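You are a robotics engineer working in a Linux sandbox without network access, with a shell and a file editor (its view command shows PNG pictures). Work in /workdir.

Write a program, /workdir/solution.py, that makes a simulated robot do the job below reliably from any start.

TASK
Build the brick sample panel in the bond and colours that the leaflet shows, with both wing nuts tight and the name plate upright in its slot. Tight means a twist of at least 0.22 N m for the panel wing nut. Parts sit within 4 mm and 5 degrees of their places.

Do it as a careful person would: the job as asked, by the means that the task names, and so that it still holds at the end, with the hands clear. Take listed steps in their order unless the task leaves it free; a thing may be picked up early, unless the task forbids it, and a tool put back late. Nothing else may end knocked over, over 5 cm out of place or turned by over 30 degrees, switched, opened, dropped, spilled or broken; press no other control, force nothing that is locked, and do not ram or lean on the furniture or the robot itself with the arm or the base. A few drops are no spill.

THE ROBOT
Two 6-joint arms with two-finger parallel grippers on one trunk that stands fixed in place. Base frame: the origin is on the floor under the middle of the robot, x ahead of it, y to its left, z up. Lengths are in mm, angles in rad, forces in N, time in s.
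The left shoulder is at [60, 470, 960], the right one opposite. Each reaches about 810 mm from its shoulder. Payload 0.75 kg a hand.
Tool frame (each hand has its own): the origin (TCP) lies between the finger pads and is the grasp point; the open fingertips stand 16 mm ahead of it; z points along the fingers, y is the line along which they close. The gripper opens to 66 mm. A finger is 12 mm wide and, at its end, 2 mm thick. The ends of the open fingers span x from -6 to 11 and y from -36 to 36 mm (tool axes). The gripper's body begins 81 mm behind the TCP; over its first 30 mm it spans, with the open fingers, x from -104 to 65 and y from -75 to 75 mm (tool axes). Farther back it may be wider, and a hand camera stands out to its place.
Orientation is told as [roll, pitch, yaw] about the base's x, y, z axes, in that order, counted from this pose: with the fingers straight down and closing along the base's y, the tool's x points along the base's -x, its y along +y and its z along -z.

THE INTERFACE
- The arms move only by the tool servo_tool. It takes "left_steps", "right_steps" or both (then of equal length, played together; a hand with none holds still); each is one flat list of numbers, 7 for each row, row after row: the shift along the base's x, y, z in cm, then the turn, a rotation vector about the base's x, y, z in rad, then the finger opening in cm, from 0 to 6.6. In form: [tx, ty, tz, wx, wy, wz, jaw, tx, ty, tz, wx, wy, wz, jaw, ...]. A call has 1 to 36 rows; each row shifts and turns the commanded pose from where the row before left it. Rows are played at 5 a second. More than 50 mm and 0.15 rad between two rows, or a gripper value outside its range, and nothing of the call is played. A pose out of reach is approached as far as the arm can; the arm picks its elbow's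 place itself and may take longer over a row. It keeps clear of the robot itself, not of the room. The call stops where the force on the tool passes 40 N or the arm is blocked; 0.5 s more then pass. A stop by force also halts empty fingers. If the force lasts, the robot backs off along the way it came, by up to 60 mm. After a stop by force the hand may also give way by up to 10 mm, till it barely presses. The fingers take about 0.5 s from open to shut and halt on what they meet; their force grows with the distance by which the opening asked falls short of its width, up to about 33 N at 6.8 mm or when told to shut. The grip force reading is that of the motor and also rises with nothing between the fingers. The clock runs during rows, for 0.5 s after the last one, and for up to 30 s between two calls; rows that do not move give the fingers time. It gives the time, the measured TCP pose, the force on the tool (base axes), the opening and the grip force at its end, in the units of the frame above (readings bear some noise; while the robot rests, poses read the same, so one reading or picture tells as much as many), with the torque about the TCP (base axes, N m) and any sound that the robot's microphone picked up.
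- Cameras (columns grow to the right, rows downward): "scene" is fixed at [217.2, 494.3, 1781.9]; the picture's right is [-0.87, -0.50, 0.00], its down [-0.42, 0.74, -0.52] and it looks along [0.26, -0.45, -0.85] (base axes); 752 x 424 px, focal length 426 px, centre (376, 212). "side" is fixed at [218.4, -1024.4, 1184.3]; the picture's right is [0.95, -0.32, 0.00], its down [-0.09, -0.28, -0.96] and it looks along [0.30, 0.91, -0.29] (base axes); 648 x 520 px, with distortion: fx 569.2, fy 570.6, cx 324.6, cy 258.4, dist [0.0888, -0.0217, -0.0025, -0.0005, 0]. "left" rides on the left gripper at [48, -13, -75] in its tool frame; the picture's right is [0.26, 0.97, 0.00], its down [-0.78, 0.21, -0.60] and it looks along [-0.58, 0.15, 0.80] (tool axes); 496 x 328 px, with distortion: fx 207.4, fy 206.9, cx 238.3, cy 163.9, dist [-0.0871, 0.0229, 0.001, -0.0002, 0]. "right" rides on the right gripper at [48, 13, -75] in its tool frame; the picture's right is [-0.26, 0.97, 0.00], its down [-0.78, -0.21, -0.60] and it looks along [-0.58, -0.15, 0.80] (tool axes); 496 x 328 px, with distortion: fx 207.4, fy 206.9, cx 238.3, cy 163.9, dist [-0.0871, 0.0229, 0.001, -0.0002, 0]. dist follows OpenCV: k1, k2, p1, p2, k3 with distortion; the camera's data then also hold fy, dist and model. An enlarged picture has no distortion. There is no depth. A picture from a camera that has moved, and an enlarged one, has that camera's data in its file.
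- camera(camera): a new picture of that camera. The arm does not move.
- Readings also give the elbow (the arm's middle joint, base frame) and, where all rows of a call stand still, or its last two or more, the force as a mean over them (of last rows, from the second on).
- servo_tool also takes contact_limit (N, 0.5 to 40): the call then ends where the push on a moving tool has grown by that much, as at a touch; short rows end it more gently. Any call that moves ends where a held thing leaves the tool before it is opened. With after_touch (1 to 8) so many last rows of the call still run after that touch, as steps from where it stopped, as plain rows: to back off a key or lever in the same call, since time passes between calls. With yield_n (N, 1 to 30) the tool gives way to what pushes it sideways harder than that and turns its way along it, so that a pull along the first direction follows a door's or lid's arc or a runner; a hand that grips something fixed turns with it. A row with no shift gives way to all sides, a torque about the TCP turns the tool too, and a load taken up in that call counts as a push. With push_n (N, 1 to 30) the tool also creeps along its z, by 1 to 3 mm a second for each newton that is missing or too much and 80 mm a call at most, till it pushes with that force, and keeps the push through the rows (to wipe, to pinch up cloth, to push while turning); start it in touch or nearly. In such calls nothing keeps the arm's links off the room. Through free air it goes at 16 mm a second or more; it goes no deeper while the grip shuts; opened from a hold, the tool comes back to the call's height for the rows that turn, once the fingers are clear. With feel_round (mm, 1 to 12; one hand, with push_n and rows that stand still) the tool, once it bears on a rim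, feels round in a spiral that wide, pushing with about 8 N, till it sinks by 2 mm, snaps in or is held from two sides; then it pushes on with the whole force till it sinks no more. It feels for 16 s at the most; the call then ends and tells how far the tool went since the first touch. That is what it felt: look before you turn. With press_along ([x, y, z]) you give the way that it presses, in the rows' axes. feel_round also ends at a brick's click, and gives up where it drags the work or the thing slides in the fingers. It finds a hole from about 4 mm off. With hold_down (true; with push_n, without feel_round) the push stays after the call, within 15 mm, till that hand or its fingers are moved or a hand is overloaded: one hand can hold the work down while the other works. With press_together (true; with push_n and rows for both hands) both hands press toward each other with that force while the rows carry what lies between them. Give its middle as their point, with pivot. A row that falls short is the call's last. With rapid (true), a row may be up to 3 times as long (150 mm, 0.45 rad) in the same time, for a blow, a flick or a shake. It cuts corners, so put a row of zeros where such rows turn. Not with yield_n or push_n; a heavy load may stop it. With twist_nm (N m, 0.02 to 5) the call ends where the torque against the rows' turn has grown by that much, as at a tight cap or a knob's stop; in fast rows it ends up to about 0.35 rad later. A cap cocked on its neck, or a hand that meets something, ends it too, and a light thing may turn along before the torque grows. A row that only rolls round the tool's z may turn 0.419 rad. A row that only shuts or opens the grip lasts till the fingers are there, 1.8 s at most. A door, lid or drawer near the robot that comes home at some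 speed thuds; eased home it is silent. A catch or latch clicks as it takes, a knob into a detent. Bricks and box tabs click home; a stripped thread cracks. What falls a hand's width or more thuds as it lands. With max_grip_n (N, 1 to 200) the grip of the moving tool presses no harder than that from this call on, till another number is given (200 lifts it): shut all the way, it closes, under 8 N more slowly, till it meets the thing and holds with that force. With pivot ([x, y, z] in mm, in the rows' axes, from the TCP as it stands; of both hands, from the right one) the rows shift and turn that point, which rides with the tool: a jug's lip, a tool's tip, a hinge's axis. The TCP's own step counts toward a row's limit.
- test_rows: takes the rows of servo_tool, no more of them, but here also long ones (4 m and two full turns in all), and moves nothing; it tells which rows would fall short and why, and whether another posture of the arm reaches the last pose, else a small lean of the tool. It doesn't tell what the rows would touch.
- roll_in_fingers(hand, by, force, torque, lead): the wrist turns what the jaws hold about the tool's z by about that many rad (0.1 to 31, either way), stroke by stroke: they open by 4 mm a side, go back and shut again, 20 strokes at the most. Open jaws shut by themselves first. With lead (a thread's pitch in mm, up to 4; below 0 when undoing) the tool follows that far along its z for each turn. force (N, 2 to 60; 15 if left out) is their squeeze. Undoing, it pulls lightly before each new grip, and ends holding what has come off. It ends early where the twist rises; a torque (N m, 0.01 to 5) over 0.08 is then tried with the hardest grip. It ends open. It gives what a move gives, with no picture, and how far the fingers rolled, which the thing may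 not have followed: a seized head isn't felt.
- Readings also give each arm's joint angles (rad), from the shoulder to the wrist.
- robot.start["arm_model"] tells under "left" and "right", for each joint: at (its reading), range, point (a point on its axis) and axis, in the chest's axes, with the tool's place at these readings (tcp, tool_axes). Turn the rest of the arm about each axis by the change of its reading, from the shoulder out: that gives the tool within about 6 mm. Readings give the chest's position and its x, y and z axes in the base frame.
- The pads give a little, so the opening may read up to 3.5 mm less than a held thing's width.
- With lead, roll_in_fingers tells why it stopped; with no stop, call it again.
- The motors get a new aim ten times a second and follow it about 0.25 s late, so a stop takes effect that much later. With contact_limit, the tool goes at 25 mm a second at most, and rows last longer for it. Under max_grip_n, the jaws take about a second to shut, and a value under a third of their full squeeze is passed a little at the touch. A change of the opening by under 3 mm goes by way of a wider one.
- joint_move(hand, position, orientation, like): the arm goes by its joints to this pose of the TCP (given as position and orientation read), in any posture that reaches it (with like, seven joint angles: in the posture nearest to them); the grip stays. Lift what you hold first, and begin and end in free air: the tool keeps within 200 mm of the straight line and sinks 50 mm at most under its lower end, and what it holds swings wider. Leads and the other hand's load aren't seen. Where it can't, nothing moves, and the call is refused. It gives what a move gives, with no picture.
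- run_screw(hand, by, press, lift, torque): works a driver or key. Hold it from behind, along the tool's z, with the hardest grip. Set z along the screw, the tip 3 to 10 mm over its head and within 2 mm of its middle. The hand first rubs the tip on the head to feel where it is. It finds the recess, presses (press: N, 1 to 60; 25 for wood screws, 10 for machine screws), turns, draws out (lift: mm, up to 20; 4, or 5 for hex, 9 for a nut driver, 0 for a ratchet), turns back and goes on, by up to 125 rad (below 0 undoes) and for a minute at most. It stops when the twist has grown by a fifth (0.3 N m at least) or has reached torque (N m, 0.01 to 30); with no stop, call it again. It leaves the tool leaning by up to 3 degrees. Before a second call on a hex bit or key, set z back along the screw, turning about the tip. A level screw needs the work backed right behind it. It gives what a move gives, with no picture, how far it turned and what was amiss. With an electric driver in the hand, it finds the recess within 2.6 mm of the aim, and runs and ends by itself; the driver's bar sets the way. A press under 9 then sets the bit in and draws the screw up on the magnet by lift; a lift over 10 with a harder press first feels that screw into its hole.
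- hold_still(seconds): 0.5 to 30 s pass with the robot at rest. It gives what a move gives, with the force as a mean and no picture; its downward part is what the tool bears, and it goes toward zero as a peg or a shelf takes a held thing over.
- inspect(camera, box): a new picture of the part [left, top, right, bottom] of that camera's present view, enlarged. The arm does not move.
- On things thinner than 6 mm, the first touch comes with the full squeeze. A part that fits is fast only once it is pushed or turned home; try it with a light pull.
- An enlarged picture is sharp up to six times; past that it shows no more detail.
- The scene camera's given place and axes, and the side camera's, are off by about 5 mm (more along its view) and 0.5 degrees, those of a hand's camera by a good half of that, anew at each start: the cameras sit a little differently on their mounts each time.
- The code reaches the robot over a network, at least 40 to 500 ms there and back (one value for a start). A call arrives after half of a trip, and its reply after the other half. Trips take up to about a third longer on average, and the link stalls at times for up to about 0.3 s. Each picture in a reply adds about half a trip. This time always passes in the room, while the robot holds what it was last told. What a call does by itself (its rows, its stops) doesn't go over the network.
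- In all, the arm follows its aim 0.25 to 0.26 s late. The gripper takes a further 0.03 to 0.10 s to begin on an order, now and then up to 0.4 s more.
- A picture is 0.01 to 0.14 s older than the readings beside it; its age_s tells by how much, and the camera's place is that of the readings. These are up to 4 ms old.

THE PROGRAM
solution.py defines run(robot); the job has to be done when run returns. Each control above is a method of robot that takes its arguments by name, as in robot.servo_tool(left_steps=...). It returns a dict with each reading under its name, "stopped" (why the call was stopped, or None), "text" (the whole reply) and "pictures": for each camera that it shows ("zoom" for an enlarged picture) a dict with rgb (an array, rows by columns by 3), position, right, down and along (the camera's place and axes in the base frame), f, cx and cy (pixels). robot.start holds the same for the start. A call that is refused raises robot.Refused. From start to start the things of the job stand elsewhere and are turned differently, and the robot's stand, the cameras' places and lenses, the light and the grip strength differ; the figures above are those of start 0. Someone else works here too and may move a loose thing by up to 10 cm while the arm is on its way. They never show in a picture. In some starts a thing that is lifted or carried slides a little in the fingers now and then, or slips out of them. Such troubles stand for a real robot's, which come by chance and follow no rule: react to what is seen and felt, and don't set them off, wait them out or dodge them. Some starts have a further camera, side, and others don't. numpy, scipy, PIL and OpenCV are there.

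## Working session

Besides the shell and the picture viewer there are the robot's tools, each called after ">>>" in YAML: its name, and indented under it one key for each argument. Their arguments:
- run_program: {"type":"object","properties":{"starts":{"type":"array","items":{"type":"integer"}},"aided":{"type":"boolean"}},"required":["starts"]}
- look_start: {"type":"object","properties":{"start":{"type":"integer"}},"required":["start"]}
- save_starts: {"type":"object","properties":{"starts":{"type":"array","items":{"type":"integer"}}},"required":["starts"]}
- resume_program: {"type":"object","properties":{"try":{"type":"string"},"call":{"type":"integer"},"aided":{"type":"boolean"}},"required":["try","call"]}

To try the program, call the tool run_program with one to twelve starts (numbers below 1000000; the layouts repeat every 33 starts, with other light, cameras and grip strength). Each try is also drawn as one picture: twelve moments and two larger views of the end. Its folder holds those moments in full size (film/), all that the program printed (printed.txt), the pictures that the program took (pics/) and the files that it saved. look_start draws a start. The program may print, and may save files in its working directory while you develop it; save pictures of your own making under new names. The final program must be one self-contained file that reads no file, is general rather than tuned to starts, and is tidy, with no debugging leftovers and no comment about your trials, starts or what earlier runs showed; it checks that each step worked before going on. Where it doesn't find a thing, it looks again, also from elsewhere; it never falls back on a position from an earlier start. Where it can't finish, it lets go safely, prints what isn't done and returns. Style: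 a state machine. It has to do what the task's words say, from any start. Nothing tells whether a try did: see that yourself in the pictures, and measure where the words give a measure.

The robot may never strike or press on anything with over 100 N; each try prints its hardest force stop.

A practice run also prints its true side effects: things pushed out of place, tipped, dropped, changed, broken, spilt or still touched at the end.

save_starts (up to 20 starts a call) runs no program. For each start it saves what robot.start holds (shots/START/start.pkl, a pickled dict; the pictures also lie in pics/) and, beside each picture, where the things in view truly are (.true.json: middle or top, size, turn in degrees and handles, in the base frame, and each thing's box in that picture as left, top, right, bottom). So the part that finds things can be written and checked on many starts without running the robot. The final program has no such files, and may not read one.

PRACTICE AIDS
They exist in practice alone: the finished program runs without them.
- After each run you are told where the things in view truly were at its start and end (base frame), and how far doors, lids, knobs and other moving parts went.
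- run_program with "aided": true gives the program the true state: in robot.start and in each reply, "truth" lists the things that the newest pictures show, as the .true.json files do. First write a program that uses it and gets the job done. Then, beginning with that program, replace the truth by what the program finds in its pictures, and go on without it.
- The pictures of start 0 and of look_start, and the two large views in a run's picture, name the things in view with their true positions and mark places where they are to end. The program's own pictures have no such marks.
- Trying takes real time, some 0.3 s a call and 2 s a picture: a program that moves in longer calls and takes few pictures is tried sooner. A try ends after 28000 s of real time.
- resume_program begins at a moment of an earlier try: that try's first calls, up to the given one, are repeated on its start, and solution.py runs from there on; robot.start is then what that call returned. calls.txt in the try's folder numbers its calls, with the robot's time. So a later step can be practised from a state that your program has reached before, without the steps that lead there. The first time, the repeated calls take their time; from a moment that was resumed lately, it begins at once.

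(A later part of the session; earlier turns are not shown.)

```bash
cd /workdir; cat src/40_world* ; cat src/60_moves*
```

```text
# What is known about the room
Fit=collections.namedtuple('Fit','quality weight mean cov matches')
class Trouble(Exception):
    """A step did not work out."""

class Body:
    """A thing or a camera at an uncertain pose in its parent's frame, or in the base frame if it has no parent."""
    def __init__(self,world,kind,offset,doubt=None,parent=None):
        self.world,self.kind,self.offset,self.parent=world,kind,offset,parent
        self.slot=None if doubt is None else world.reserve(doubt); self.match,self.votes=None,np.inf
    @property
    def shape(self): return shape_of(self.kind)
    @property
    def local(self):
        if self.slot is None: return self.offset
        error=self.world.mean[self.slot]; return self.offset@frame(rotation(error[3:]),error[:3])
    @property
    def pose(self): return self.local if self.parent is None else self.parent.pose@self.local
    def jacobian(self):
        J=np.zeros((6,len(self.world.mean))) if self.parent is None else self.parent.jacobian()
        if self.slot is not None: J[:,self.slot]=adjoint(self.pose)
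        return J
    def put(self,pose,doubt,parent=None):
        """Takes the thing to be at this pose in the base frame, and to ride with parent from now on."""
        self.parent,self.offset=parent,pose if parent is None else inverse(parent.pose)@pose
        self.world.forget(self.slot,0,doubt)
    def loosen(self,doubt): self.world.forget(self.slot,1,doubt)

def doubt_of(shift,turn):
    """Standard deviations along and about a body's own axes, given in mm and degrees."""
    return np.r_[np.broadcast_to(shift,3),np.broadcast_to(turn,3)*DEG]
def lying(shift,turn,pose=np.eye(4)):
    """The doubt of a thing that rests on the table; one that has fallen over may lie less evenly."""
    R=np.abs(pose[:3,:3].T@rz(yaw_of(pose))); lift,roll,pitch=(0.15,0.1,0.03) if stands(pose) else (0.5,1.5,1.5)
    return doubt_of(R@(shift,shift,lift),R@(roll,pitch,turn))

class World:
    """The robot's last readings and a Kalman filter over the errors of the arms, the cameras and the things."""
    def __init__(self,robot):
        self.robot,self.readings,self.thuds,self.missed=robot,robot.start,0,[]
        self.mean,self.cov,self.first_doubts,self.things=np.zeros(0),np.zeros((0,0)),np.zeros(0),[]
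        self.lenses={name:View(picture) for name,picture in robot.start['pictures'].items()}
        self.add('platform',np.eye(4),None); self.table,self.base=self.add('table',place(645,0,TABLE_Z),None),None
        self.hands={name:Hand(self,name) for name in SIDE}
        self.cameras={name:self.hands[name].camera if name in SIDE else Body(self,'camera',lens.told,doubt_of((5,5,8),0.5)) for name,lens in self.lenses.items()}
    def call(self,control,**arguments):
        reply=getattr(self.robot,control)(**arguments)
        if 'left_position' in reply: self.readings=reply
        self.thuds+='thud' in reply['text']
        dbg.called(self,control,arguments,reply)
        return reply
    def reserve(self,doubt):
        slot=slice(len(self.mean),len(self.mean)+len(doubt))
        self.mean,self.cov=np.pad(self.mean,(0,len(doubt))),np.pad(self.cov,(0,len(doubt)))
        self.forget(slot,0,doubt); self.first_doubts=np.r_[self.first_doubts,doubt]
        return slot
    def forget(self,slot,keep,doubt):
        self.mean[slot]*=keep; self.cov[slot]*=keep; self.cov[:,slot]*=keep; self.cov[slot,slot]+=np.diag(np.square(doubt))
    def add(self,kind,pose,doubt,parent=None):
        self.things.append(Body(self,kind,pose,doubt,parent)); return self.things[-1]
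    def add_seen(self,kind,pose,name,view):
        """Adds a thing that was found on the table in a picture; its place errs as that camera's does."""
        thing=self.add(kind,pose,lying(2,min(8,120/shape_of(kind).high[1]),pose)); camera=self.cameras[name]
        response=Pieces(view,camera.pose,[(thing.shape,pose)],[0]).response(); free=np.kron(np.eye(2),pose[:3,:3].T)[:,[0,1,5]]
        carry=np.eye(len(self.mean)); carry[thing.slot]+=free@np.linalg.lstsq(response@adjoint(pose)@free,response@camera.jacobian(),rcond=1e-4)[0]
        self.cov=carry@self.cov@carry.T
        return thing
    def bodies(self): return self.things+[part for hand in self.hands.values() for part in hand.parts()]
    def scene(self): return [(body.shape,body.pose) for body in self.bodies()]
    def picture(self,name,at=None,span=None):
        """A camera's picture; given a point and a span in mm, it is enlarged to about that much around the point."""
        lens,eye=self.lenses[name],self.cameras[name].pose
        zoom=1 if at is None else min(6,lens.size[1]*norm(at-eye[:3,3])/lens.f[1]/span)
        if zoom<1.2: return View(self.call('camera',camera=name)['pictures'][name])
        half=lens.size/zoom/2; middle=np.clip(lens.project(eye,at),half,lens.size-half)
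        return View(self.call('inspect',camera=name,box=[int(v) for v in np.r_[middle-half,middle+half]])['pictures']['zoom'])
    def mosaic(self,corners,grain):
        """The scene camera's view of the space within these corners, pieced together from enlarged pictures, at grain mm a pixel."""
        lens,eye=self.lenses['scene'],self.cameras['scene'].pose; pixels=lens.project(eye,corners)
        low,high=np.clip([pixels.min(0),pixels.max(0)],0,lens.size).astype(int)
        zoom=np.clip(norm(np.mean(corners,0)-eye[:3,3])/lens.f[1]/grain,1,6); tile=(lens.size/zoom).astype(int)
        whole=View(dict(self.robot.start['pictures']['scene'],dist=None,rgb=np.zeros((*((high-low)*zoom).astype(int)[::-1],3)),
            f=lens.f[0]*zoom,fy=lens.f[0]*zoom,cx=(lens.centre[0]+0.5-low[0])*zoom,cy=(lens.centre[1]+0.5-low[1])*zoom))
        for corner in itertools.product(*(range(a,b,size-4) for a,b,size in zip(low,high,tile))):
            corner=np.clip(np.array(corner)-2,0,lens.size-tile)
            part=View(self.call('inspect',camera='scene',box=[int(v) for v in np.r_[corner,corner+tile]])['pictures']['zoom'])
            scale=whole.f/part.f; warp=np.column_stack([np.diag(scale),whole.centre-scale*part.centre])
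            cv2.warpAffine(part.rgb,warp,whole.size.tolist(),whole.rgb,cv2.INTER_LINEAR,cv2.BORDER_TRANSPARENT)
        return whole
    def look(self,name,at=None,span=None):
        view=self.picture(name,at,span); self.learn(name,view); return view
    def align(self,camera,view,wanted,cov):
        """Fits the errors, which have this covariance about the filter's mean, to a picture; the filter stays as it is."""
        bodies,start,root=self.bodies(),self.mean,np.linalg.cholesky(cov+1e-13*np.eye(len(cov))); x=np.zeros(len(start))
        for widths in (None,[2,1.5,1.2,1,0.8],[1.2,0.9,0.7,0.7]):
            pieces=Pieces(view,camera.pose,self.scene(),wanted)
            if len(pieces)<6:
                self.mean=start
                return Fit(0.,0.,start,cov,{})
            response,J,eye=pieces.response(),np.zeros((len(pieces),len(x))),camera.jacobian()
            for i in set(pieces.owner): J[pieces.owner==i]=response[pieces.owner==i]@((bodies[i].jacobian()-eye)@root)
            if widths is None:
                spread=np.percentile(norm(J),90); at,merit=pieces.steps(int(np.clip(2.5*spread+3,6,50)),8)
                main=np.linalg.svd(J,full_matrices=False)[2][:18]
                step=fit(J@main.T,at,merit,pieces.weight,np.zeros(len(main)),[2.5,2.5,2,2,1.6,1.3,1],20 if spread>2.5 else 4)[0]@main
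            else:
                at,merit=pieces.steps(6,3); step,information=fit(J,at,merit,pieces.weight,-x,widths)
            x=x+step; self.mean=start+root@x
        match=matches(at,merit,J@step); cov=root@np.linalg.solve(information,root.T); mean,self.mean=self.mean,start
        own={i:pieces.owner==i for i in set(pieces.owner) if (pieces.owner==i).sum()>=6}; dbg.fitted(len(pieces),norm(x))
        return Fit(np.average(match,weights=pieces.weight),pieces.weight.sum(),mean,(cov+cov.T)/2,{bodies[i]:np.average(match[mask],weights=pieces.weight[mask]) for i,mask in own.items()})
    def learn(self,name,view,only=None,least_quality=0.25):
        """Corrects the filter by a picture and notes in each thing's match how well it lies on the picture's edges.
        If the picture fits clearly better with renewed doubt about the camera and its arm, the filter had been too sure."""
        camera=self.cameras[name]; dbg.learning(self)
        for hand in self.hands.values(): hand.drift()
        for thing in self.things:
            if thing.slot is not None: thing.loosen(doubt_of(0.05,0.01))
        wanted=[i for i,body in enumerate(self.bodies()) if (body in only if only else not body.kind.startswith('finger') or body.parent.free())]
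        best=self.align(camera,view,wanted,self.cov)
        if not only and best.weight and best.quality<0.6:
            other=self.align(camera,view,wanted,self.cov+np.diag(np.square(0.3*self.first_doubts*camera.jacobian().any(0))))
            if other.quality>best.quality+0.02+3/best.weight: dbg.say('REOPENED',name,best.quality,other.quality); best=other
        if best.quality>=least_quality: self.mean,self.cov=best.mean,best.cov
        for thing in self.things: thing.match=best.matches.get(thing) if best.quality>=least_quality else None
        dbg.learnt(self,name,view,best.quality)
        return best.quality
    def locate(self,thing,poses,doubt,views):
        """Takes a thing to be near that pose which the pictures, given by their cameras' names, bear out best; the first is its own."""
        number,scene,scores=self.things.index(thing),self.scene(),[]
        for pose in poses:
            scene[number]=thing.shape,pose
            scores.append(sum(agreement(view,self.cameras[name].pose,scene,number,doubt)[0] for name,view in views.items()))
        if max(scores)>scores[0]+1.5: thing.put(poses[np.argmax(scores)],doubt,thing.parent); dbg.say('RELOCATED',np.argmax(scores),np.array(scores))
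        else: thing.loosen(doubt)
        seen=[]
        for name,view in views.items(): self.learn(name,view); seen.append(thing.match or 0)
        thing.match=max(seen); dbg.say('located',thing.kind,np.array(seen)*10)
    def obstacles(self,ignore,berth=0.):
        """The planes of the solids of all things but these; the parts that are built in count as larger by the berth."""
        def planes(thing): return thing.shape.bounds@inverse(thing.pose)-[0,0,0,berth*(thing.parent is self.base and thing is not self.table)]
        return np.vstack([planes(thing) for thing in self.things if thing not in ignore]).astype(np.float32)
# Poses and looks that the skills share
def pointing(azimuth,lean,roll=0.):
    """The tool's axes when it leans from straight down toward an azimuth; without roll it closes level, its camera below."""
    return rz(azimuth)@ry(-lean)@DOWN@rz(roll)
def tool_with(R,local,point):
    """The tool pose with axes R that has this point of the tool's frame at a point of the base frame."""
    return frame(R,point-R@np.array(local,float))
def back(T,distance): return T@frame(p=-distance*EZ)
FINGERTIP=np.array([(TIP_X0+TIP_X1)/2,0,TIP_Z])
def shows(hand,T,points):
    """How badly a shut hand at tool pose T sees these points: the share that is hidden or near the picture's rim."""
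    lens,eye=hand.world.lenses[hand.name],T@hand.camera.local
    around=(np.reshape(points,(-1,1,3))+np.vstack([10*np.eye(3),-10*np.eye(3)])).reshape(-1,3); rays=around-eye[:3,3]
    scene=[(finger.shape,T) for finger in hand.fingers]+[(body.shape,body.pose) for body in hand.world.things]
    hidden=cast(scene,eye[:3,3],rays)[0]<1-40/norm(rays)
    return np.mean(hidden|~lens.inside(lens.project(eye,around),20))
def viewpoint(hand,points,wish,keep_off,care=1):
    """A clear tool pose with the camera near the place wish and with a free view of these points; care weighs the view more."""
    random,options,rated,room=np.random.default_rng(2),[],[],hand.clearance(0)
    for _ in range(600*care):
        eye=wish+random.normal(0,random.uniform(5,60),3); sight=unit(np.reshape(points,(-1,3)).mean(0)-eye)
        R=pointing(np.arctan2(sight[1],sight[0])+random.normal(0,0.5),np.arccos(-sight[2])+random.normal(0,0.5),random.normal(0,0.5)+random.choice([0,1.57,-1.57]))
        T=tool_with(R,hand.camera.local[:3,3],eye)
        q=hand.joints_for(T) if (R@hand.camera.local[:3,2])@sight>0.8 else None
        if q is not None: options.append((norm(eye-wish)/50+0.5*np.abs(q-hand.q).max()+2*max(0,0.35-q[4]),len(options),T,q))
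    for cost,_,T,q in sorted(options):
        if rated and cost>min(rated)[0]: break
        cost+=6*care*shows(hand,T,points)
        if (not rated or cost<min(rated)[0]) and room(q)>25 and not in_the_way(hand,keep_off,q): rated.append((cost,len(rated),T))
    if not rated: raise Trouble(f'the {hand.name} hand finds no place to look from')
    return min(rated)[2]
def azimuth_to(hand,point):
    d=point-shoulder(hand.side); return np.arctan2(d[1],d[0])
def middle_of(thing): return apply(thing.pose,thing.shape.middle)
def home(hand): return frame(pointing(-0.5*hand.side,0.3,-hand.side*np.pi/2+0.5*hand.side),[330,350*hand.side,1030])
def parked(hand):
    """A pose in which the arm hides none of the table from the scene camera."""
    return frame(pointing(-0.8*hand.side,1.,0.6*hand.side),[185,170*hand.side,1035])
def at_home(hand): return norm(hand.pose[:3,3]-home(hand)[:3,3])<20
def in_the_way(hand,postures,q=None):
    own=hand.filling()(hand.q if q is None else q)
    return any(room_between(own,balls)<30 for balls in postures)
def room_needed(hand,poses,bare=False): return [hand.filling(None,bare)(q) for q in map(hand.joints_for,poses) if q is not None]
def make_room(hand,poses):
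    """Sends the other hand home if it is near these poses."""
    if in_the_way(hand.other,room_needed(hand,poses)): hand.other.travel(home(hand.other))
def relieve(hand):
    """Where the shoulder cannot lift its load, the wrist swings that toward the robot till it can, and the shoulder rises."""
    qs=[hand.q]
    while hand.overloaded(qs[-1],0.6) and len(qs)<18:
        wanted=shifted(chain(hand.side,qs[-1])[0]@hand.held.local,[-12,0,2])
        qs.append(hand.without_shoulder(qs[-1],wanted,(120,10,120)))
    if len(qs)>1 and not hand.overloaded(qs[-1]):
        if not at_home(hand.other): hand.other.travel(home(hand.other))
        hand.play(qs[1:]+[qs[-1]-[0,lift,0,0,0,0] for lift in np.linspace(0.02,0.25,10)],touch=True); dbg.state(hand,'relieved'); dbg.say(np.array(qs[-1]),gravity(hand.side,qs[-1],hand.load)[1])
def watch(hand,points,wish,keep_off):
    """Brings a hand's camera near the place wish, with a free view of these points, unless it is as good as there."""
    if norm(hand.camera.pose[:3,3]-wish)>100 or hand.jaw or shows(hand,hand.pose,points)>0.15 or in_the_way(hand,keep_off):
        hand.travel(viewpoint(hand,points,wish,keep_off),0)
```

```bash
cd /workdir; cat src/50_hand*
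```

```text
# An arm with its gripper
ARM_DOUBT=DEG*np.r_[1.1,0.7,0.9,2.5,1.6,3.5,0.03,0.08,0.3,0.4,0.4,0.25,0.25,0.25]
POSTURE_DOUBT=DEG*np.array([0.07,0.09,0.11,0.2,0.2,0.25])
OPEN,SHOULDER_LIFTS=66.,11.9
DROOP=np.array([0,0.0029,0.0011,0.01,0.008,0.008])
SAG=np.array([0,0.006,0.005,0.025,0.012,0.02])
STICKING=np.array([0.0021,0.002,0.0015,0.0025,0.004,0.002])
STICKING_PER_NM=np.array([0,0.0018,0.0013,0.005,0.002,0])
JOINT_MARGIN=np.array([0,0.03,0.09,0.1,0.1,0.1])
LEVERS,TURN_COSTS=np.array([700,700,500,250,280,200]),np.array([600,600,450,270,270,250])
LIMBS=np.vstack([np.linspace([1,0,0],[0,1,0],5)[2:],np.linspace([0,1,0],[0,0,1],9)[1:]])
def room_between(balls,others):
    """The least distance between two sets of balls."""
    squares=(balls[:,:3]**2).sum(1)[:,None]+(others[:,:3]**2).sum(1)-2*balls[:,:3]@others[:,:3].T
    return (np.sqrt(np.abs(squares))-balls[:,3:]-others[:,3]).min()

class Hand:
    """Moves are given as true tool poses; the joints' errors and their friction are allowed for here."""
    def __init__(self,world,name):
        self.world,self.name,self.side=world,name,SIDE[name]
        self.stand=Body(world,'stand',np.eye(4),doubt_of(1,0.08)); self.stand.offset=frame(p=shoulder(self.side))
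        self.slot=world.reserve(np.r_[ARM_DOUBT,POSTURE_DOUBT])
        self.camera=Body(world,'camera',camera_mount(self.side),doubt_of(2.7,0.28),self)
        self.fingers=[Body(world,'finger '+sign,np.eye(4),None,self) for sign in '-+']; self.body=Body(world,'gripper',np.eye(4),None,self)
        self.load,self.jaw,self.aim,self.seen_at=0.,OPEN,self.q,self.q
        self.lag=np.tile([0.,1.,1.,1.],(6,1)); self.lag_cov=np.tile(np.diag([0.002,0.2,0.3,0.2])**2,(6,1,1)); self.known=None
    def reading(self,key): return self.world.readings[self.name+'_'+key]
    @property
    def q(self): return np.delete(np.array(self.reading('joint angles'),float),2)
    @property
    def wrist(self): return 1 if self.reading('joint angles')[5]>0 else -1
    @property
    def gap(self): return self.reading('finger_gap')
    @property
    def held(self): return next((thing for thing in self.world.things if thing.parent is self),None)
    def has_lost(self): return self.held is not None and self.gap<0.4*width_in(self.held,inverse(self.held.local))
    def free(self): return self.held is None and abs(self.gap-self.jaw)<1
    def error_terms(self,q):
        """The joints' errors are offsets, give under load, play and a part that changes with the posture."""
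        torque=gravity(self.side,q,self.load)
        return np.hstack([np.eye(6),np.diag(torque-[0,7.5,3.8,0,0,0])[:,1:],np.diag(np.tanh(torque/0.05))[:,3:],np.eye(6)])
    def pose_at(self,q):
        return self.stand.pose@shifted(chain(self.side,q+self.error_terms(q)@self.world.mean[self.slot])[0],-shoulder(self.side))
    @property
    def pose(self):
        key=(self.world.readings['time'],self.load,self.world.mean[self.stand.slot.start:self.slot.stop].tobytes())
        if self.known is None or self.known[0]!=key: self.known=key,self.pose_at(self.q)
        return self.known[1]
    def jacobian(self):
        terms=self.error_terms(self.q); _,directions,points=chain(self.side,self.q+terms@self.world.mean[self.slot])
        J=self.stand.jacobian(); J[:,self.slot]=np.hstack([np.cross(points,directions),directions]).T@terms
        return J
    def drift(self):
        """Lets the part of the errors that changes with the posture fade after a move."""
        moved=np.abs(self.q-self.seen_at).max(); keep=np.exp(-moved/0.3); self.seen_at=self.q
        self.world.forget(slice(self.slot.stop-6,self.slot.stop),keep,np.sqrt(POSTURE_DOUBT**2*(1-keep**2)+(0.04*DEG)**2*(moved>0)))
    def parts(self):
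        for finger,k in zip(self.fingers,(-1,1)): finger.offset=frame(p=k*self.gap/2*EY)
        points=chain(self.side,self.q)[2]
        limbs=[Body(self.world,'limb',frame(axes(b-a,np.cross(b-a,EZ)+1e-6*EY),a)) for a,b in (points[1:3],points[2:4])]
        return self.fingers+[self.body]+limbs
    def joints_for(self,T):
        """The joint readings at which the tool is truly at T, or None if it cannot get there."""
        nominal=shifted(inverse(self.stand.pose)@T,shoulder(self.side)); exact=joint_angles(self.side,nominal,self.wrist)
        if np.isnan(exact).any(): return None
        q=exact-self.error_terms(exact)@self.world.mean[self.slot]; q=exact-self.error_terms(q)@self.world.mean[self.slot]
        return q if self.allows(q) else None
    def allows(self,q,margin=0): return (q>JOINT_LOW[self.wrist]+margin).all() and (q<JOINT_HIGH[self.wrist]-margin).all()
    def filling(self,gap=None,bare=False):
        """A function from the joint readings to balls (x, y, z, radius) that fill the arm and, unless bare, what it holds."""
        held=None if bare else self.held; gap=self.gap if held is not None else self.jaw if gap is None else gap
        own=[self.body.shape.balls]+[finger.shape.balls+[0,k*gap/2,0,0] for finger,k in zip(self.fingers,(-1,1))]
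        if held is not None: own.append(np.column_stack([apply(held.local,held.shape.balls[:,:3]),held.shape.balls[:,3]]))
        own=np.vstack(own); radii=np.r_[own[:,3],np.full(len(LIMBS),35)]; errors=self.error_terms(self.q)@self.world.mean[self.slot]
        def balls(q):
            T,_,points=chain(self.side,q+errors)
            return np.column_stack([np.vstack([apply(T,own[:,:3]),LIMBS@points[1:4]]),radii]).astype(np.float32)
        return balls
    def clearance(self,gap=None,ignore=(),alone=False,berth=0.):
        """A function from the joint readings to the room around the arm; alone leaves out the other arm and what is held."""
        planes,balls=self.world.obstacles([self.held,*ignore],berth),self.filling(gap,alone); other=self.other.filling()(self.other.q)
        normals,offsets=planes[:,:,:3].transpose(1,0,2).reshape(-1,3),planes[:,:,3].T.reshape(-1,1)
        def room(q):
            own=balls(q); outside=(normals@own[:,:3].T+offsets).reshape(MOST_PLANES,-1,len(own)).max(0)
            return min((outside-own[:,3]).min(),np.inf if alone else room_between(own,other))
        return room
    def room_at(self,poses,gap,ignore=(),margin=1.,berth=0.):
        """The least room around the bare arm at these tool poses; -inf if one is not well within reach."""
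        qs=[]
        for T in poses:
            q=self.joints_for(T)
            if q is None or not self.allows(q,margin*JOINT_MARGIN) or qs and np.abs(q-qs[-1]).max()>2: return -np.inf
            qs.append(q)
        return min(map(self.clearance(gap,ignore,True,berth),qs))
    @property
    def other(self): return self.world.hands['right' if self.side>0 else 'left']
    def lag_terms(self,q):
        """What makes a joint trail its aim: an offset, the arm's weight, the load and the friction."""
        own,loaded=gravity(self.side,q,0),gravity(self.side,q,self.load)
        return np.column_stack([np.ones(6),-DROOP*own,-SAG*(loaded-own),STICKING+STICKING_PER_NM*np.abs(loaded)])
    def friction(self,q):
        """How far each joint's aim must lead it: a part that holds the weight and a part for the direction."""
        terms=self.lag_terms(q)*self.lag; return terms[:,:3].sum(1),terms[:,3]
    def without_shoulder(self,q,wanted,levers):
        """Joint readings, with the shoulder as in q, that bring the held thing near a pose; its turns count with these levers."""
        weights=np.r_[1,1,1,levers]
        for _ in range(3):
            T,directions,points=chain(self.side,q); T=T@self.held.local
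            J=(np.hstack([np.cross(directions,T[:3,3]-points),directions])*weights).T*[1,0,1,1,1,1]
            q=q+np.linalg.lstsq(J,difference(T,wanted)*weights,rcond=None)[0]
        return np.clip(q,JOINT_LOW[self.wrist],JOINT_HIGH[self.wrist])
    def overloaded(self,q,margin=0.): return self.held is not None and gravity(self.side,q,self.load)[1]>SHOULDER_LIFTS-margin
    def liftable(self,qs):
        """Far out with a heavy load the shoulder holds but does not lift; the other joints make up for a little of that."""
        last=self.q
        for q in qs:
            if 0<last[1]-q[1]<0.08 and self.overloaded(last):
                q=self.without_shoulder(np.r_[q[0],last[1],q[2:]],chain(self.side,q)[0]@self.held.local,(120,120,120))
            last=q
            yield q
    def aims(self,qs):
        """The aims that take the joints through these readings against their friction, and the joints' last directions."""
        aims,last,direction=[],self.q,None
        for q in qs:
            hold,stick=self.friction(q)
            if direction is None: direction=np.clip((self.aim-last-hold)/stick,-0.5,0.5)
            moving=np.abs(q-last)>0.0012; direction=np.where(moving,np.sign(q-last),direction)
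            if not aims: aims.append(last+hold+0.8*direction*stick)
            last=np.where(moving,q,last); aims.append(last+hold+direction*stick)
        return aims,direction
    def rows(self,aims,jaws):
        rows,A=[],chain(self.side,self.aim)[0]
        for aim,jaw in zip(aims,jaws):
            B=chain(self.side,aim)[0]; d=difference(A,B); count=int(max(1,np.ceil(norm(d[:3])/49.5),np.ceil(norm(d[3:])/0.149))); A=B
            rows+=[[float(v) for v in np.r_[d[:3]/10/count,d[3:]/count,np.clip(jaw,0,OPEN)/10]]]*count
        return rows
    def send(self,aims,jaws,**options):
        """Plays aims; returns why the robot stopped or fell short, or None."""
        rows=self.rows(aims,jaws); self.aim,self.jaw=aims[-1],jaws[-1]
        for first in range(0,len(rows),36):
            reply=self.world.call('servo_tool',**{self.name+'_steps':sum(rows[first:first+36],[])},**options)
            why=reply['stopped'] or next((key for key in reply if 'out of reach' in key),None)
            if why:
                self.take_over(); self.other.take_over(); break
        for hand in (self,self.other):
            if hand.has_lost(): raise Trouble(f'the {hand.held.kind} has left the fingers')
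        return why
    def play(self,qs,jaw=None,touch=False,landing=False,**options):
        """Takes the joints through these readings; unless the tool is to touch something, the result teaches the friction."""
        start=self.q; aims,direction=self.aims(qs if landing else list(self.liftable(qs))); jaws=np.broadcast_to(self.jaw if jaw is None else jaw,len(qs))
        why=self.send(aims,np.r_[self.jaw if np.ndim(jaw) else jaws[0],jaws],**options)
        dbg.played(self,start,qs,direction,touch,why)
        if why and 'force' in why and not touch: raise Trouble(f'the {self.name} hand has met something')
        if not why and not touch: self.learn_friction(start,direction)
        return why
    def learn_friction(self,start,direction):
        terms=self.lag_terms(self.q); terms[:,3]*=direction; miss=self.aim-self.q-(terms*self.lag).sum(1)
        self.lag_cov+=np.diag([0.0004+0.001*min(1,np.abs(self.q-start).max()),0.005,0.01,0.01])**2
        for j in np.nonzero(np.abs(direction)==1)[0]:
            if abs(self.q[j]-start[j])>0.001 or miss[j]*direction[j]>0:
                P=self.lag_cov[j]; gain=P@terms[j]/(terms[j]@P@terms[j]+0.002**2)
                self.lag[j]+=gain*np.clip(miss[j],-0.012,0.012); self.lag_cov[j]=P-np.outer(gain,terms[j]@P)
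    def path(self,poses,step=30,turn=0.12):
        """Joint readings along straight lines through these poses; a shoulder near the end of its strength rises slowly."""
        qs,A=[self.q],self.pose
        for B in poses:
            for T in between(A,B,step,turn):
                q=self.joints_for(T)
                if q is None or np.abs(q-qs[-1]).max()>1.5: raise Trouble(f'the {self.name} hand cannot reach a pose')
                rows=max(np.abs(q-qs[-1]).max()/0.2,(qs[-1][1]-q[1])/0.025*self.overloaded(qs[-1],0.9))
                qs+=list(np.linspace(qs[-1],q,int(rows)+2)[1:])
            A=B
        return qs[1:]
    def move(self,*poses,step=30,turn=0.12,**options): return self.play(self.path(poses,step,turn),**options)
    def trace(self,poses,jaws):
        """Goes through these poses and openings in touch with something; for a pose out of reach the tool stays where it is."""
        qs=[self.q]
        for q in map(self.joints_for,poses): qs.append(qs[-1] if q is None else q)
        return self.play(qs[1:],jaws,touch=True)
    def sweep(self,corners,step):
        """Rows along straight lines in joint space, with a soft start and end."""
        marks=[0.]
        for a,b in zip(corners,corners[1:]):
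            shift,turn=2*norm(difference(chain(self.side,0.75*a+0.25*b)[0],chain(self.side,0.25*a+0.75*b)[0]).reshape(2,3))
            marks.append(marks[-1]+max(np.abs(b-a).max()/0.17,shift/step,turn/0.135,1e-3))
        t=np.cumsum(np.r_[0.5,np.ones(int(marks[-1])),0.5]); t*=marks[-1]/t[-1]
        return list(np.column_stack([np.interp(t,marks,angles) for angles in np.array(corners).T]))
    def waypoints(self,start,goal):
        """Postures beside both ends, and then along the direct way with the tool raised, drawn back or moved toward its home."""
        for q,x,y,z,size in itertools.product((start,goal),(-1,0),(-1,0,1),(0,1),(45,120)):
            if x or y or z: yield self.joints_for(shifted(self.pose_at(q),size*np.array([x,y,z])))
        random=np.random.default_rng(1)
        while True:
            T=self.pose_at(start+(goal-start)*np.clip(random.uniform(-0.4,1.4),0,1)); size=25+330*random.random()**2
            shift=random.uniform([-0.9,-0.6,-0.2],[0.3,0.6,1])*size+random.choice([0,0,random.random()])*(home(self)-T)[:3,3]
            yield self.joints_for(shifted(T,shift) if random.random()<0.85 else back(T,size))
    def route(self,goal,gap=None,ignore=()):
        """The corners of a short clear way to these joint readings, or None. Near its ends it may be as tight as they are."""
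        room=self.clearance(gap,ignore); ends=[(chain(self.side,q)[0][:3,3],room(q)) for q in (self.q,goal)]
        def spare(q):
            here=chain(self.side,q)[0][:3,3]
            return room(q)-min(22,*(tight-2+0.15*math.dist(here,tip) for tip,tight in ends))
        def clear(a,b):
            length,unseen=np.abs(b-a)@LEVERS,[(0.,1.)]
            for low,high in unseen:
                if (high-low)*length>10:
                    middle=(low+high)/2; left=spare(a+(b-a)*middle); sure=(left+2)/length
                    if left<0: return False
                    unseen+=[(low,middle-sure),(middle+sure,high)]
            return True
        if clear(self.q,goal): return [self.q,goal]
        nodes,checked,waypoints=[self.q,goal],{(0,1):False},self.waypoints(self.q,goal)
        for count in (60,200):
            nodes+=[q for q in itertools.islice(waypoints,count) if q is not None and spare(q)>0]
            costs=cdist(nodes*TURN_COSTS[None],nodes*TURN_COSTS[None])+60
            for leg in (leg for leg in checked if not checked[leg]): costs[leg]=costs[leg[::-1]]=0
            for _ in range(5*count):
                before,way=dijkstra(costs,indices=1,return_predecessors=True)[1],[0]
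                if before[0]<0: break
                while way[-1]!=1: way.append(before[way[-1]])
                for leg in zip(way,way[1:]):
                    if leg not in checked: checked[leg]=clear(nodes[leg[0]],nodes[leg[1]])
                    if not checked[leg]:
                        costs[leg]=costs[leg[::-1]]=0; break
                else: return [nodes[number] for number in way]
        return None
    def travel(self,T,jaw=None,step=45,ignore=()):
        """Goes to a pose by a clear way; if there is none, the other hand, unless it holds something, goes home first."""
        goal=self.joints_for(T)
        if goal is None: raise Trouble(f'the {self.name} hand cannot reach a pose')
        corners=self.route(goal,jaw,ignore)
        if corners is None and self.other.held is None and not at_home(self.other):
            self.other.follow(self.other.route(self.other.joints_for(home(self.other))),None,step); corners=self.route(goal,jaw,ignore)
        self.follow(corners,jaw,step)
    def follow(self,corners,jaw,step):
        if corners is None: raise Trouble(f'the {self.name} hand finds no clear way')
        why=self.play(self.sweep(corners,step),jaw)
        if why: raise Trouble(why)
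        if self.load>0.1: self.come_to_rest()
        elif norm(self.pose[:3,3]-self.pose_at(corners[-1])[:3,3])>9: dbg.say('RESYNC',self.name); self.take_over(); self.play(corners[-1:])
    def come_to_rest(self):
        for _ in range(5):
            before=self.pose[:3,3]; self.world.call('hold_still',seconds=0.5)
            if norm(self.pose[:3,3]-before)<1: return
    def settle(self,target,points=((0,0,0),),tolerance=1.,tries=4):
        """Corrects the tool till these points of its frame lie within tolerance of where the target pose has them."""
        for _ in range(tries):
            if (np.abs(apply(self.pose,points)-apply(target,points))<=tolerance).all(): return True
            self.move(target)
        return (np.abs(apply(self.pose,points)-apply(target,points))<=tolerance).all()
    def grip(self,jaw,rows=1,**options): return self.send([self.aim]*rows,[jaw]*rows,**options)
    def take_over(self):
        """Makes the robot's commanded pose known, by a joint move to the aims that hold the tool where it is."""
        self.aim=self.q+self.friction(self.q)[0]; T=chain(self.side,self.aim)[0]; angles=Rotation.from_matrix(T[:3,:3]@DOWN).as_euler('xyz')
        try: self.world.call('joint_move',hand=self.name,position=T[:3,3].tolist(),orientation=angles.tolist(),like=np.insert(self.aim,2,0).tolist())
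        except self.world.robot.Refused: self.aim=self.q
```

```bash
cd /workdir; cat src/62_survey* src/68_step* src/80_job*
```

```text
# Finding the things of the job, at the start and whenever one is not where it was
STOCK=collections.Counter(('base','leaflet','plate','nut','nut')+('rail',)*len(COURSES)+sum(COURSES,()))
LOOKOUTS=(('left',440,350),('left',620,290),('right',560,-120),('right',440,-370),('right',600,-370),('left',460,50))
Find=collections.namedtuple('Find','score votes model kind pose')
LARGE=('base','leaflet')
MODELS=(['base'],['rail'],['leaflet'],['full buff','half buff'],['plate in holder'],['plate'],['nut'])
def missing(world): return STOCK-collections.Counter(thing.kind for thing in world.things)
def family(kind): return kind.split()[0]
def hue_due(kind): return dict(base='grey',leaflet='grey',rail='grey',plate='yellow',nut='yellow').get(family(kind),kind.split()[-1])
def falls(kind):
    """The axes with which a thing may come to rest when it falls over: flat or propped on an edge, a nut on its side."""
    if kind=='nut': return [ry(NUT_FALLEN)]+[ry(-np.pi/2)@rz(roll*DEG) for roll in (0,-16,16)]
    return [ry(tilt*DEG) for tilt in (90,73,107)]*(kind=='plate' or family(kind) in ('full','half'))
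def resting_poses(kind,fallen):
    """The poses in which a thing may rest on the table, as at the base frame's origin."""
    rests=[(np.eye(3),0.6 if kind in LARGE else np.pi/2)]*(fallen or kind!='plate')+[(R,np.pi if kind=='nut' else np.pi/2) for R in falls(kind)*fallen]
    return [on_table(kind,rz(yaw)@R) for R,most in rests for yaw in np.linspace(-most,most,int(2*most*shape_of(kind).high[1]/4.5)+1,endpoint=False)]
def within(thing,point,axes=slice(3)):
    at=apply(inverse(thing.pose),point); return ((at>thing.shape.low)&(at<thing.shape.high))[axes].all()
def has_room(world,shape,pose):
    """Whether a model in this pose would be on the table and hardly reach into the known things."""
    middle,spared=apply(pose,shape.middle),[thing for thing in world.things if thing.kind in ('table','holder')]
    if not within(world.table,pose[:3,3],slice(2)): return False
    if not len(shape.balls): return True
    if any(within(thing,middle) for thing in world.things if thing not in spared): return False
    planes=world.obstacles(spared); outside=(planes[:,:,:3]@apply(pose,shape.balls[:,:3]).T+planes[:,:,3:]).max(1)
    return (shape.balls[:,3]-outside).max()<6
def search_in(world,name,view):
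    """A search of as much of the table as a picture shows, or None if that is next to nothing."""
    eye=world.cameras[name].pose; grid=apply(world.table.pose,np.mgrid[-360:200:20,-600:601:20,0:1].reshape(3,-1).T)
    grid=grid[view.inside(view.project(eye,grid))&((grid-eye[:3,3])@eye[:3,2]>0),:2]
    return Search(view,eye,grid.min(0),grid.max(0)) if len(grid)>=20 else None
def slides(pose,reach):
    """A pose, and others up to reach from it along the thing's length, where only its ends tell them apart."""
    return [pose@place(0,y,0) for y in sorted(np.arange(-(reach//6),reach//6+1)*6,key=abs)]
def likenesses(kind,pose,reach):
    """The slides of a pose and, for a fallen thing, the other ways in which it may lie there."""
    middle=apply(pose,shape_of(kind).middle)
    return slides(pose,reach)+[on_table(kind,rz(yaw_of(pose))@R,middle) for R in falls(kind) if not stands(pose)]
def resize(world,name,view,thing):
    """Takes a slip to be of the other size if a picture speaks clearly for that, and tells whether it does."""
    size,_,colour=thing.kind.partition(' '); other=('half ' if size=='full' else 'full ')+colour
    if other not in STOCK: return False
    number,scene=world.things.index(thing),world.scene()
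    def rate(kind,pose):
        scene[number]=shape_of(kind),pose
        return agreement(view,world.cameras[name].pose,scene,number,lying(2,1.5,pose))
    (own,_,_),(score,match,pose)=(max((rate(kind,pose) for pose in slides(thing.pose,60)),key=lambda rated:rated[0]) for kind in (thing.kind,other))
    dbg.say('size',thing.kind,own,score,match)
    if score<max(own,0)+1.5 or match<0.35: return False
    thing.kind,thing.match=other,match; thing.put(pose,lying(3,1.5,pose)); dbg.say('RESIZED',other,pose[:3,3])
    return True
def loose(world,kinds):
    """The things of these kinds that are neither built in nor held."""
    holders=[thing for thing in world.things if thing.kind=='holder']
    return [thing for thing in world.things if thing.kind in kinds and thing is not world.base and (thing.parent is None or thing.parent in holders)]

class Sight:
    """A picture of a survey, with the arms as they stood when it was taken."""
    def __init__(self,world,name,view):
        self.name,self.view,self.camera,self.hand=name,view,world.cameras[name],world.hands.get(name)
        self.q=self.hand and self.hand.q
        self.arms=[(part.shape,inverse(self.viewpoint())@part.pose) for hand in world.hands.values() for part in hand.parts()]
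    def viewpoint(self): return self.hand.pose_at(self.q)@self.camera.local if self.hand else self.camera.pose
    def stage(self,things):
        """Takes note of the camera's pose, of the scene and of the edges of these things, as they are known now."""
        self.eye=self.viewpoint(); self.scene=[(thing.shape,thing.pose) for thing in things]+[(shape,self.eye@pose) for shape,pose in self.arms]
        self.taken=Pieces(self.view,self.eye,self.scene,range(len(self.scene)))
    def hue(self,shape,pose): return hue_of(self.view,self.eye,[(shape,pose)]+self.scene,0)
    def verdict(self,shape,pose): return agreement(self.view,self.eye,[(shape,pose)]+self.scene,0,lying(2.5,120/shape.high[1],pose),self.taken)

class Survey:
    """Looks over the table with the scene camera, and then with the hands' cameras till two pictures vouch for each thing.
    A thing that is in doubt has to win its place again, against all that the newest picture suggests."""
    def __init__(self,world): self.world,self.sights,self.doubted,self.first=world,[],[],world.base not in world.things
    def run(self):
        world,lookouts=self.world,list(LOOKOUTS)
        for name in ('right','left'): world.hands[name].travel(parked(world.hands[name]),0)
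        self.review('scene',world.mosaic(list(itertools.product((310,830),(-570,530),(TABLE_Z,TABLE_Z+60))),1.3))
        while lookouts and (self.first or missing(world) or self.unsure()):
            if not self.first: lookouts.sort(key=self.remoteness)
            name,x,y=lookouts.pop(0); hand=world.hands[name]; points=[[x+dx,y+dy,TABLE_Z+30] for dx in (-130,0,130) for dy in (-130,0,130)]
            if self.first and not lookouts:
                for thing in loose(world,set(STOCK)-set(LARGE)): thing.votes=0
            hand.travel(viewpoint(hand,points,[min(x-110,420),0.9*y,1150],[],4),0); self.review(name,world.picture(name))
        for thing in self.doubted:
            if missing(world)[thing.kind] and has_room(world,thing.shape,thing.pose) and sum(sight.verdict(thing.shape,thing.pose)[0] for sight in self.sights)>-1: world.things.append(thing); dbg.say('KEPT',thing.kind,thing.pose[:3,3])
        dbg.say('missing',dict(missing(world)),[thing.kind for thing in self.unsure()])
        if world.base not in world.things: raise Trouble("the panel's base is not found")
    def unsure(self): return [thing for thing in self.world.things if thing.votes<2 and (self.first or thing in loose(self.world,STOCK))]
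    def remoteness(self,lookout): return min((math.dist(lookout[1:],thing.pose[:2,3]) for thing in self.unsure()+self.doubted),default=0)
    def review(self,name,view):
        """Learns from a picture, and searches it for the things that are missing or in doubt."""
        world,least=self.world,0.25 if name=='scene' else 0.38
        if world.learn(name,view,least_quality=least)<least and name!='scene' and world.base is not None: return
        self.sights.append(Sight(world,name,view))
        for thing in loose(world,STOCK):
            if thing.match is not None and (resize(world,name,view,thing) or thing.match<0.27): thing.votes=0; dbg.say('doubtful',thing.kind,thing.pose[:3,3],thing.match)
        self.doubted[:0]=self.unsure(); world.things=[thing for thing in world.things if thing not in self.doubted]
        self.stage(); search=search_in(world,name,view) if missing(world) else None
        found=[thing for models in MODELS for thing in self.spot(models,search)]
        if found: world.learn(name,view,found)
    def wanted(self,model): return family(model) in map(family,missing(self.world)) and resting_poses(model,not self.first)
    def spot(self,models,search):
        """Fills the gaps in the stock with the likeliest places of these models, and yields the things that are new."""
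        finds=[]
        for model in filter(self.wanted,models):
            poses=search.candidates(shape_of(model),self.wanted(model),80) if search else []
            poses=[find.pose for pose in poses if (find:=self.rate(model,pose,-1)).score>0]
            poses+=[(thing.parent or thing).pose for thing in self.doubted if family(thing.kind)==family(model)]
            finds+=[self.rate(model,pose) for pose in poses]
        while finds:=sorted((find for find in finds if find.score>2 and self.wanted(find.model)),key=lambda find:find.score):
            find=finds.pop(); find=self.rate(find.model,find.pose)
            if find.score<=2 or finds and find.score<0.9*finds[-1].score: finds.append(find); continue
            poses=likenesses(find.model,find.pose,min(72,shape_of(find.model).high[1]))
            yield from self.take_in(max(find,*(self.rate(model,pose) for model in filter(self.wanted,models) for pose in poses),key=lambda find:find.score))
            self.stage()
    def stage(self):
        for sight in self.sights: sight.stage(self.world.things)
    def rate(self,model,pose,since=0):
        """The missing thing that a model near a pose would be; a picture speaks for a part only if it shows the right hue."""
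        if not has_room(self.world,shape_of(model),pose): return Find(0,0,model,None,pose)
        sights=self.sights[since:]; hues=[hue_due(model) if model in LARGE else sight.hue(shape_of(model),pose) for sight in sights]
        kinds=[kind for kind in missing(self.world) if family(kind)==family(model) and hue_due(kind) in hues]
        if not kinds: return Find(0,0,model,None,pose)
        kind=max(kinds,key=lambda kind:hues.count(hue_due(kind))); verdicts=[sight.verdict(shape_of(kind if ' ' in kind else model),pose) for sight in sights]
        scores=[score if hue==hue_due(kind) else min(score,0) for (score,_,_),hue in zip(verdicts,hues)]
        votes=sum(score>1.5 and match>0.3 for score,(_,match,_) in zip(scores,verdicts)); dbg.rated(kind,pose,verdicts,hues)
        return Find(sum(scores)*(votes>0)-8*(model in LARGE),votes,model,kind,verdicts[np.argmax(scores)][2])
    def take_in(self,find):
        """Adds a find to the known things, as the doubted thing that it bears out or else as new things, which are returned."""
        world,sight,(_,votes,model,kind,pose)=self.world,self.sights[-1],find
        for thing in self.doubted:
            if thing.kind==kind and norm(difference((thing.parent or thing).pose,pose)*np.repeat([1,thing.shape.high[1]],3))<7:
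                self.doubted.remove(thing); world.things.append(thing); thing.votes=votes; dbg.say('again',kind,pose[:3,3],yaw_of(pose)/DEG,find.score,votes)
                return []
        things=[world.add_seen(kind if ' ' in kind else model,pose,sight.name,sight.view)]; dbg.say('found',kind,pose[:3,3],yaw_of(pose)/DEG,find.score,votes)
        if model=='plate in holder':
            world.things=[thing for thing in world.things if thing.kind!='holder']; things[0].kind='holder'
            things.append(world.add(kind,frame(p=HOLDER_FLOOR*EZ),doubt_of((0.4,0.7,0.2),(0.1,2,0.4)),things[0]))
        if model=='base': world.base=world.table.parent=things[0]; world.table.offset=np.eye(4)
        things[-1].votes=votes
        return things
# What all steps of the job have in common
class Step:
    """A part is fetched, fitted and checked; one that does not sit right is mended."""
    def __init__(self,world,kind,name):
        self.world,self.kind,self.name=world,kind,name
        self.hand=self.part=None; self.mends=self.troubles=self.fits_left=0; self.below,self.thuds=[],np.inf
    def stock(self):
        things=loose(self.world,[self.kind])
        if not things: raise Trouble(f'no {self.kind} is found')
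        return things
    def look(self):
        """Looks at the part's place with the other hand's camera, enlarged, and with the own; the better match counts."""
        self.world.look(self.hand.other.name,*self.focus()); match=self.part.match or 0
        self.world.look(self.hand.name); self.part.match=max(match,self.part.match or 0)
    def look_again(self):
        """Looks at the fitted part from another side."""
        watcher,middle=self.hand.other,self.focus()[0]
        watcher.travel(viewpoint(watcher,middle,middle+[-200,70*watcher.side,90],[]),0)
        self.part.loosen(doubt_of(3,(2,8,2))); self.look()
    def find(self):
        """Looks for the fitted part. One that is not seen near its place, or only faintly after a thud, is forgotten."""
        least_match=0.5 if self.world.thuds>self.thuds else 0.3
        self.look(); dbg.true(self.part,'fitted'); dbg.say('rel',self.misfit()[0],self.misfit()[1]/DEG,self.part.match)
        if self.part.match<least_match or not self.sits(*self.misfit()): self.look_again(); dbg.say('rel again',self.misfit()[0],self.misfit()[1]/DEG,self.part.match)
        if self.part.match<least_match: self.forget()
    def check(self):
        self.find()
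        return self.sits(*self.misfit())
    def sits(self,shift,turn): return norm(shift)<3.5 and norm(turn)<4*DEG
    def forget(self):
        self.world.things.remove(self.part)
        raise Trouble(f'{self.name} is not in its place')
    def misfit(self):
        """How far the middle of the part is from its place, and how far the part is turned."""
        seat=self.seat(); turn=difference(seat,self.part.pose)[3:]
        return middle_of(self.part)-apply(seat,self.part.shape.middle),turn
    def passable(self):
        """Whether the part is within the job's limits, though it did not pass the stricter check."""
        shift,turn=self.misfit()
        return norm(shift)<4.5 and norm(turn)<5.5*DEG
    def mend(self): """Without a remedy of its own, a step is only checked again."""
# The job as a state machine
def panel_steps(world):
    for course,kinds in enumerate(COURSES):
        slips=[SlipStep(world,course,number) for number in range(len(kinds))]
        yield from slips+[RailStep(world,course,slips)]

class Job:
    """Each state is a method that returns the next state. A trouble in any state leads to recover."""
    def __init__(self,robot):
        self.world=world=World(robot); self.troubles=0
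        self.steps=[*panel_steps(world),PlateStep(world),NutStep(world,'right'),NutStep(world,'left')]
    @property
    def step(self): return self.steps[0]
    def run(self):
        state=self.start
        while state is not None:
            try: dbg.say('STATE',state.__name__,self.steps and self.step.name); state=state()
            except (Trouble,self.world.robot.Refused) as trouble:
                print(f'Trouble: {trouble}'); dbg.trouble(self); state=self.after_trouble(state)
        for step in self.steps: print(f'Not done: {step.name}')
    def after_trouble(self,state):
        if state in (self.give_up,self.finish): return self.finish if state==self.give_up else None
        self.troubles+=1; self.step.troubles+=1
        return self.recover if self.step.troubles<=7 and self.troubles<=24 else self.give_up
    def start(self):
        for hand in self.world.hands.values():
            self.world.learn(hand.name,self.world.lenses[hand.name],hand.fingers); hand.take_over()
        return self.survey
    def survey(self):
        Survey(self.world).run()
        return self.choose
    def choose(self):
        if not self.steps: return self.finish
        part=self.step.part
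        if part not in self.world.things: return self.review if self.step.below else self.fetch
        return self.check if part.parent is self.world.base else self.fit if part.parent is self.step.hand else self.fetch
    def review(self):
        """Before a rail goes on, looks whether its slips still stand, and takes up again the step of one that does not."""
        self.world.look('scene',*self.step.focus()); dbg.say('review',*[step.part.match for step in self.step.below])
        doubtful=[step for step in self.step.below if step.part.match is not None and step.part.match<0.18]
        self.step.below=[]; self.steps[:0]=doubtful
        return self.choose
    def fetch(self):
        self.step.fits_left=0; self.step.fetch(); self.step.fits_left=3
        return self.fit
    def fit(self):
        self.step.fits_left-=1; self.step.fit()
        return self.check
    def check(self):
        if not self.step.check():
            if self.step.mends<2: return self.mend
            if not self.step.passable(): return self.give_up
        self.steps.pop(0); dbg.mark(self.world)
        return self.choose
    def mend(self):
        self.step.mends+=1; self.step.mend()
        return self.check
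    def recover(self):
        """Keeps a part that is still held for fitting, for another try; else clears the hands and looks over the table."""
        for hand in self.world.hands.values(): drop_lost(hand); relieve(hand)
        step=self.step
        if step.part in self.world.things and (step.part.parent is self.world.base or step.part.parent is step.hand and step.fits_left>0): return self.choose
        for hand in self.world.hands.values(): clear(hand)
        return self.survey
    def give_up(self):
        for hand in self.world.hands.values(): drop_lost(hand); relieve(hand); clear(hand)
        return self.finish
    def finish(self):
        for hand in self.world.hands.values(): hand.travel(home(hand))
        return None

def drop_lost(hand):
    """Forgets a thing that has left the fingers."""
    if hand.has_lost(): hand.world.things.remove(hand.held); hand.load=0.; hand.grip(10)
def clear(hand):
    """Leaves a hand empty, a little back from where it was and with its wrist bent the usual way."""
    if hand.held is not None: put_down(hand)
    elif hand.jaw==0 and hand.gap>1.5: hand.grip(hand.gap+14)
    if hand.clearance()(hand.q)<10: hand.move(back(hand.pose,40),step=15,touch=True)
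    bend_wrist(hand,1,None)
def run(robot): Job(robot).run()
```

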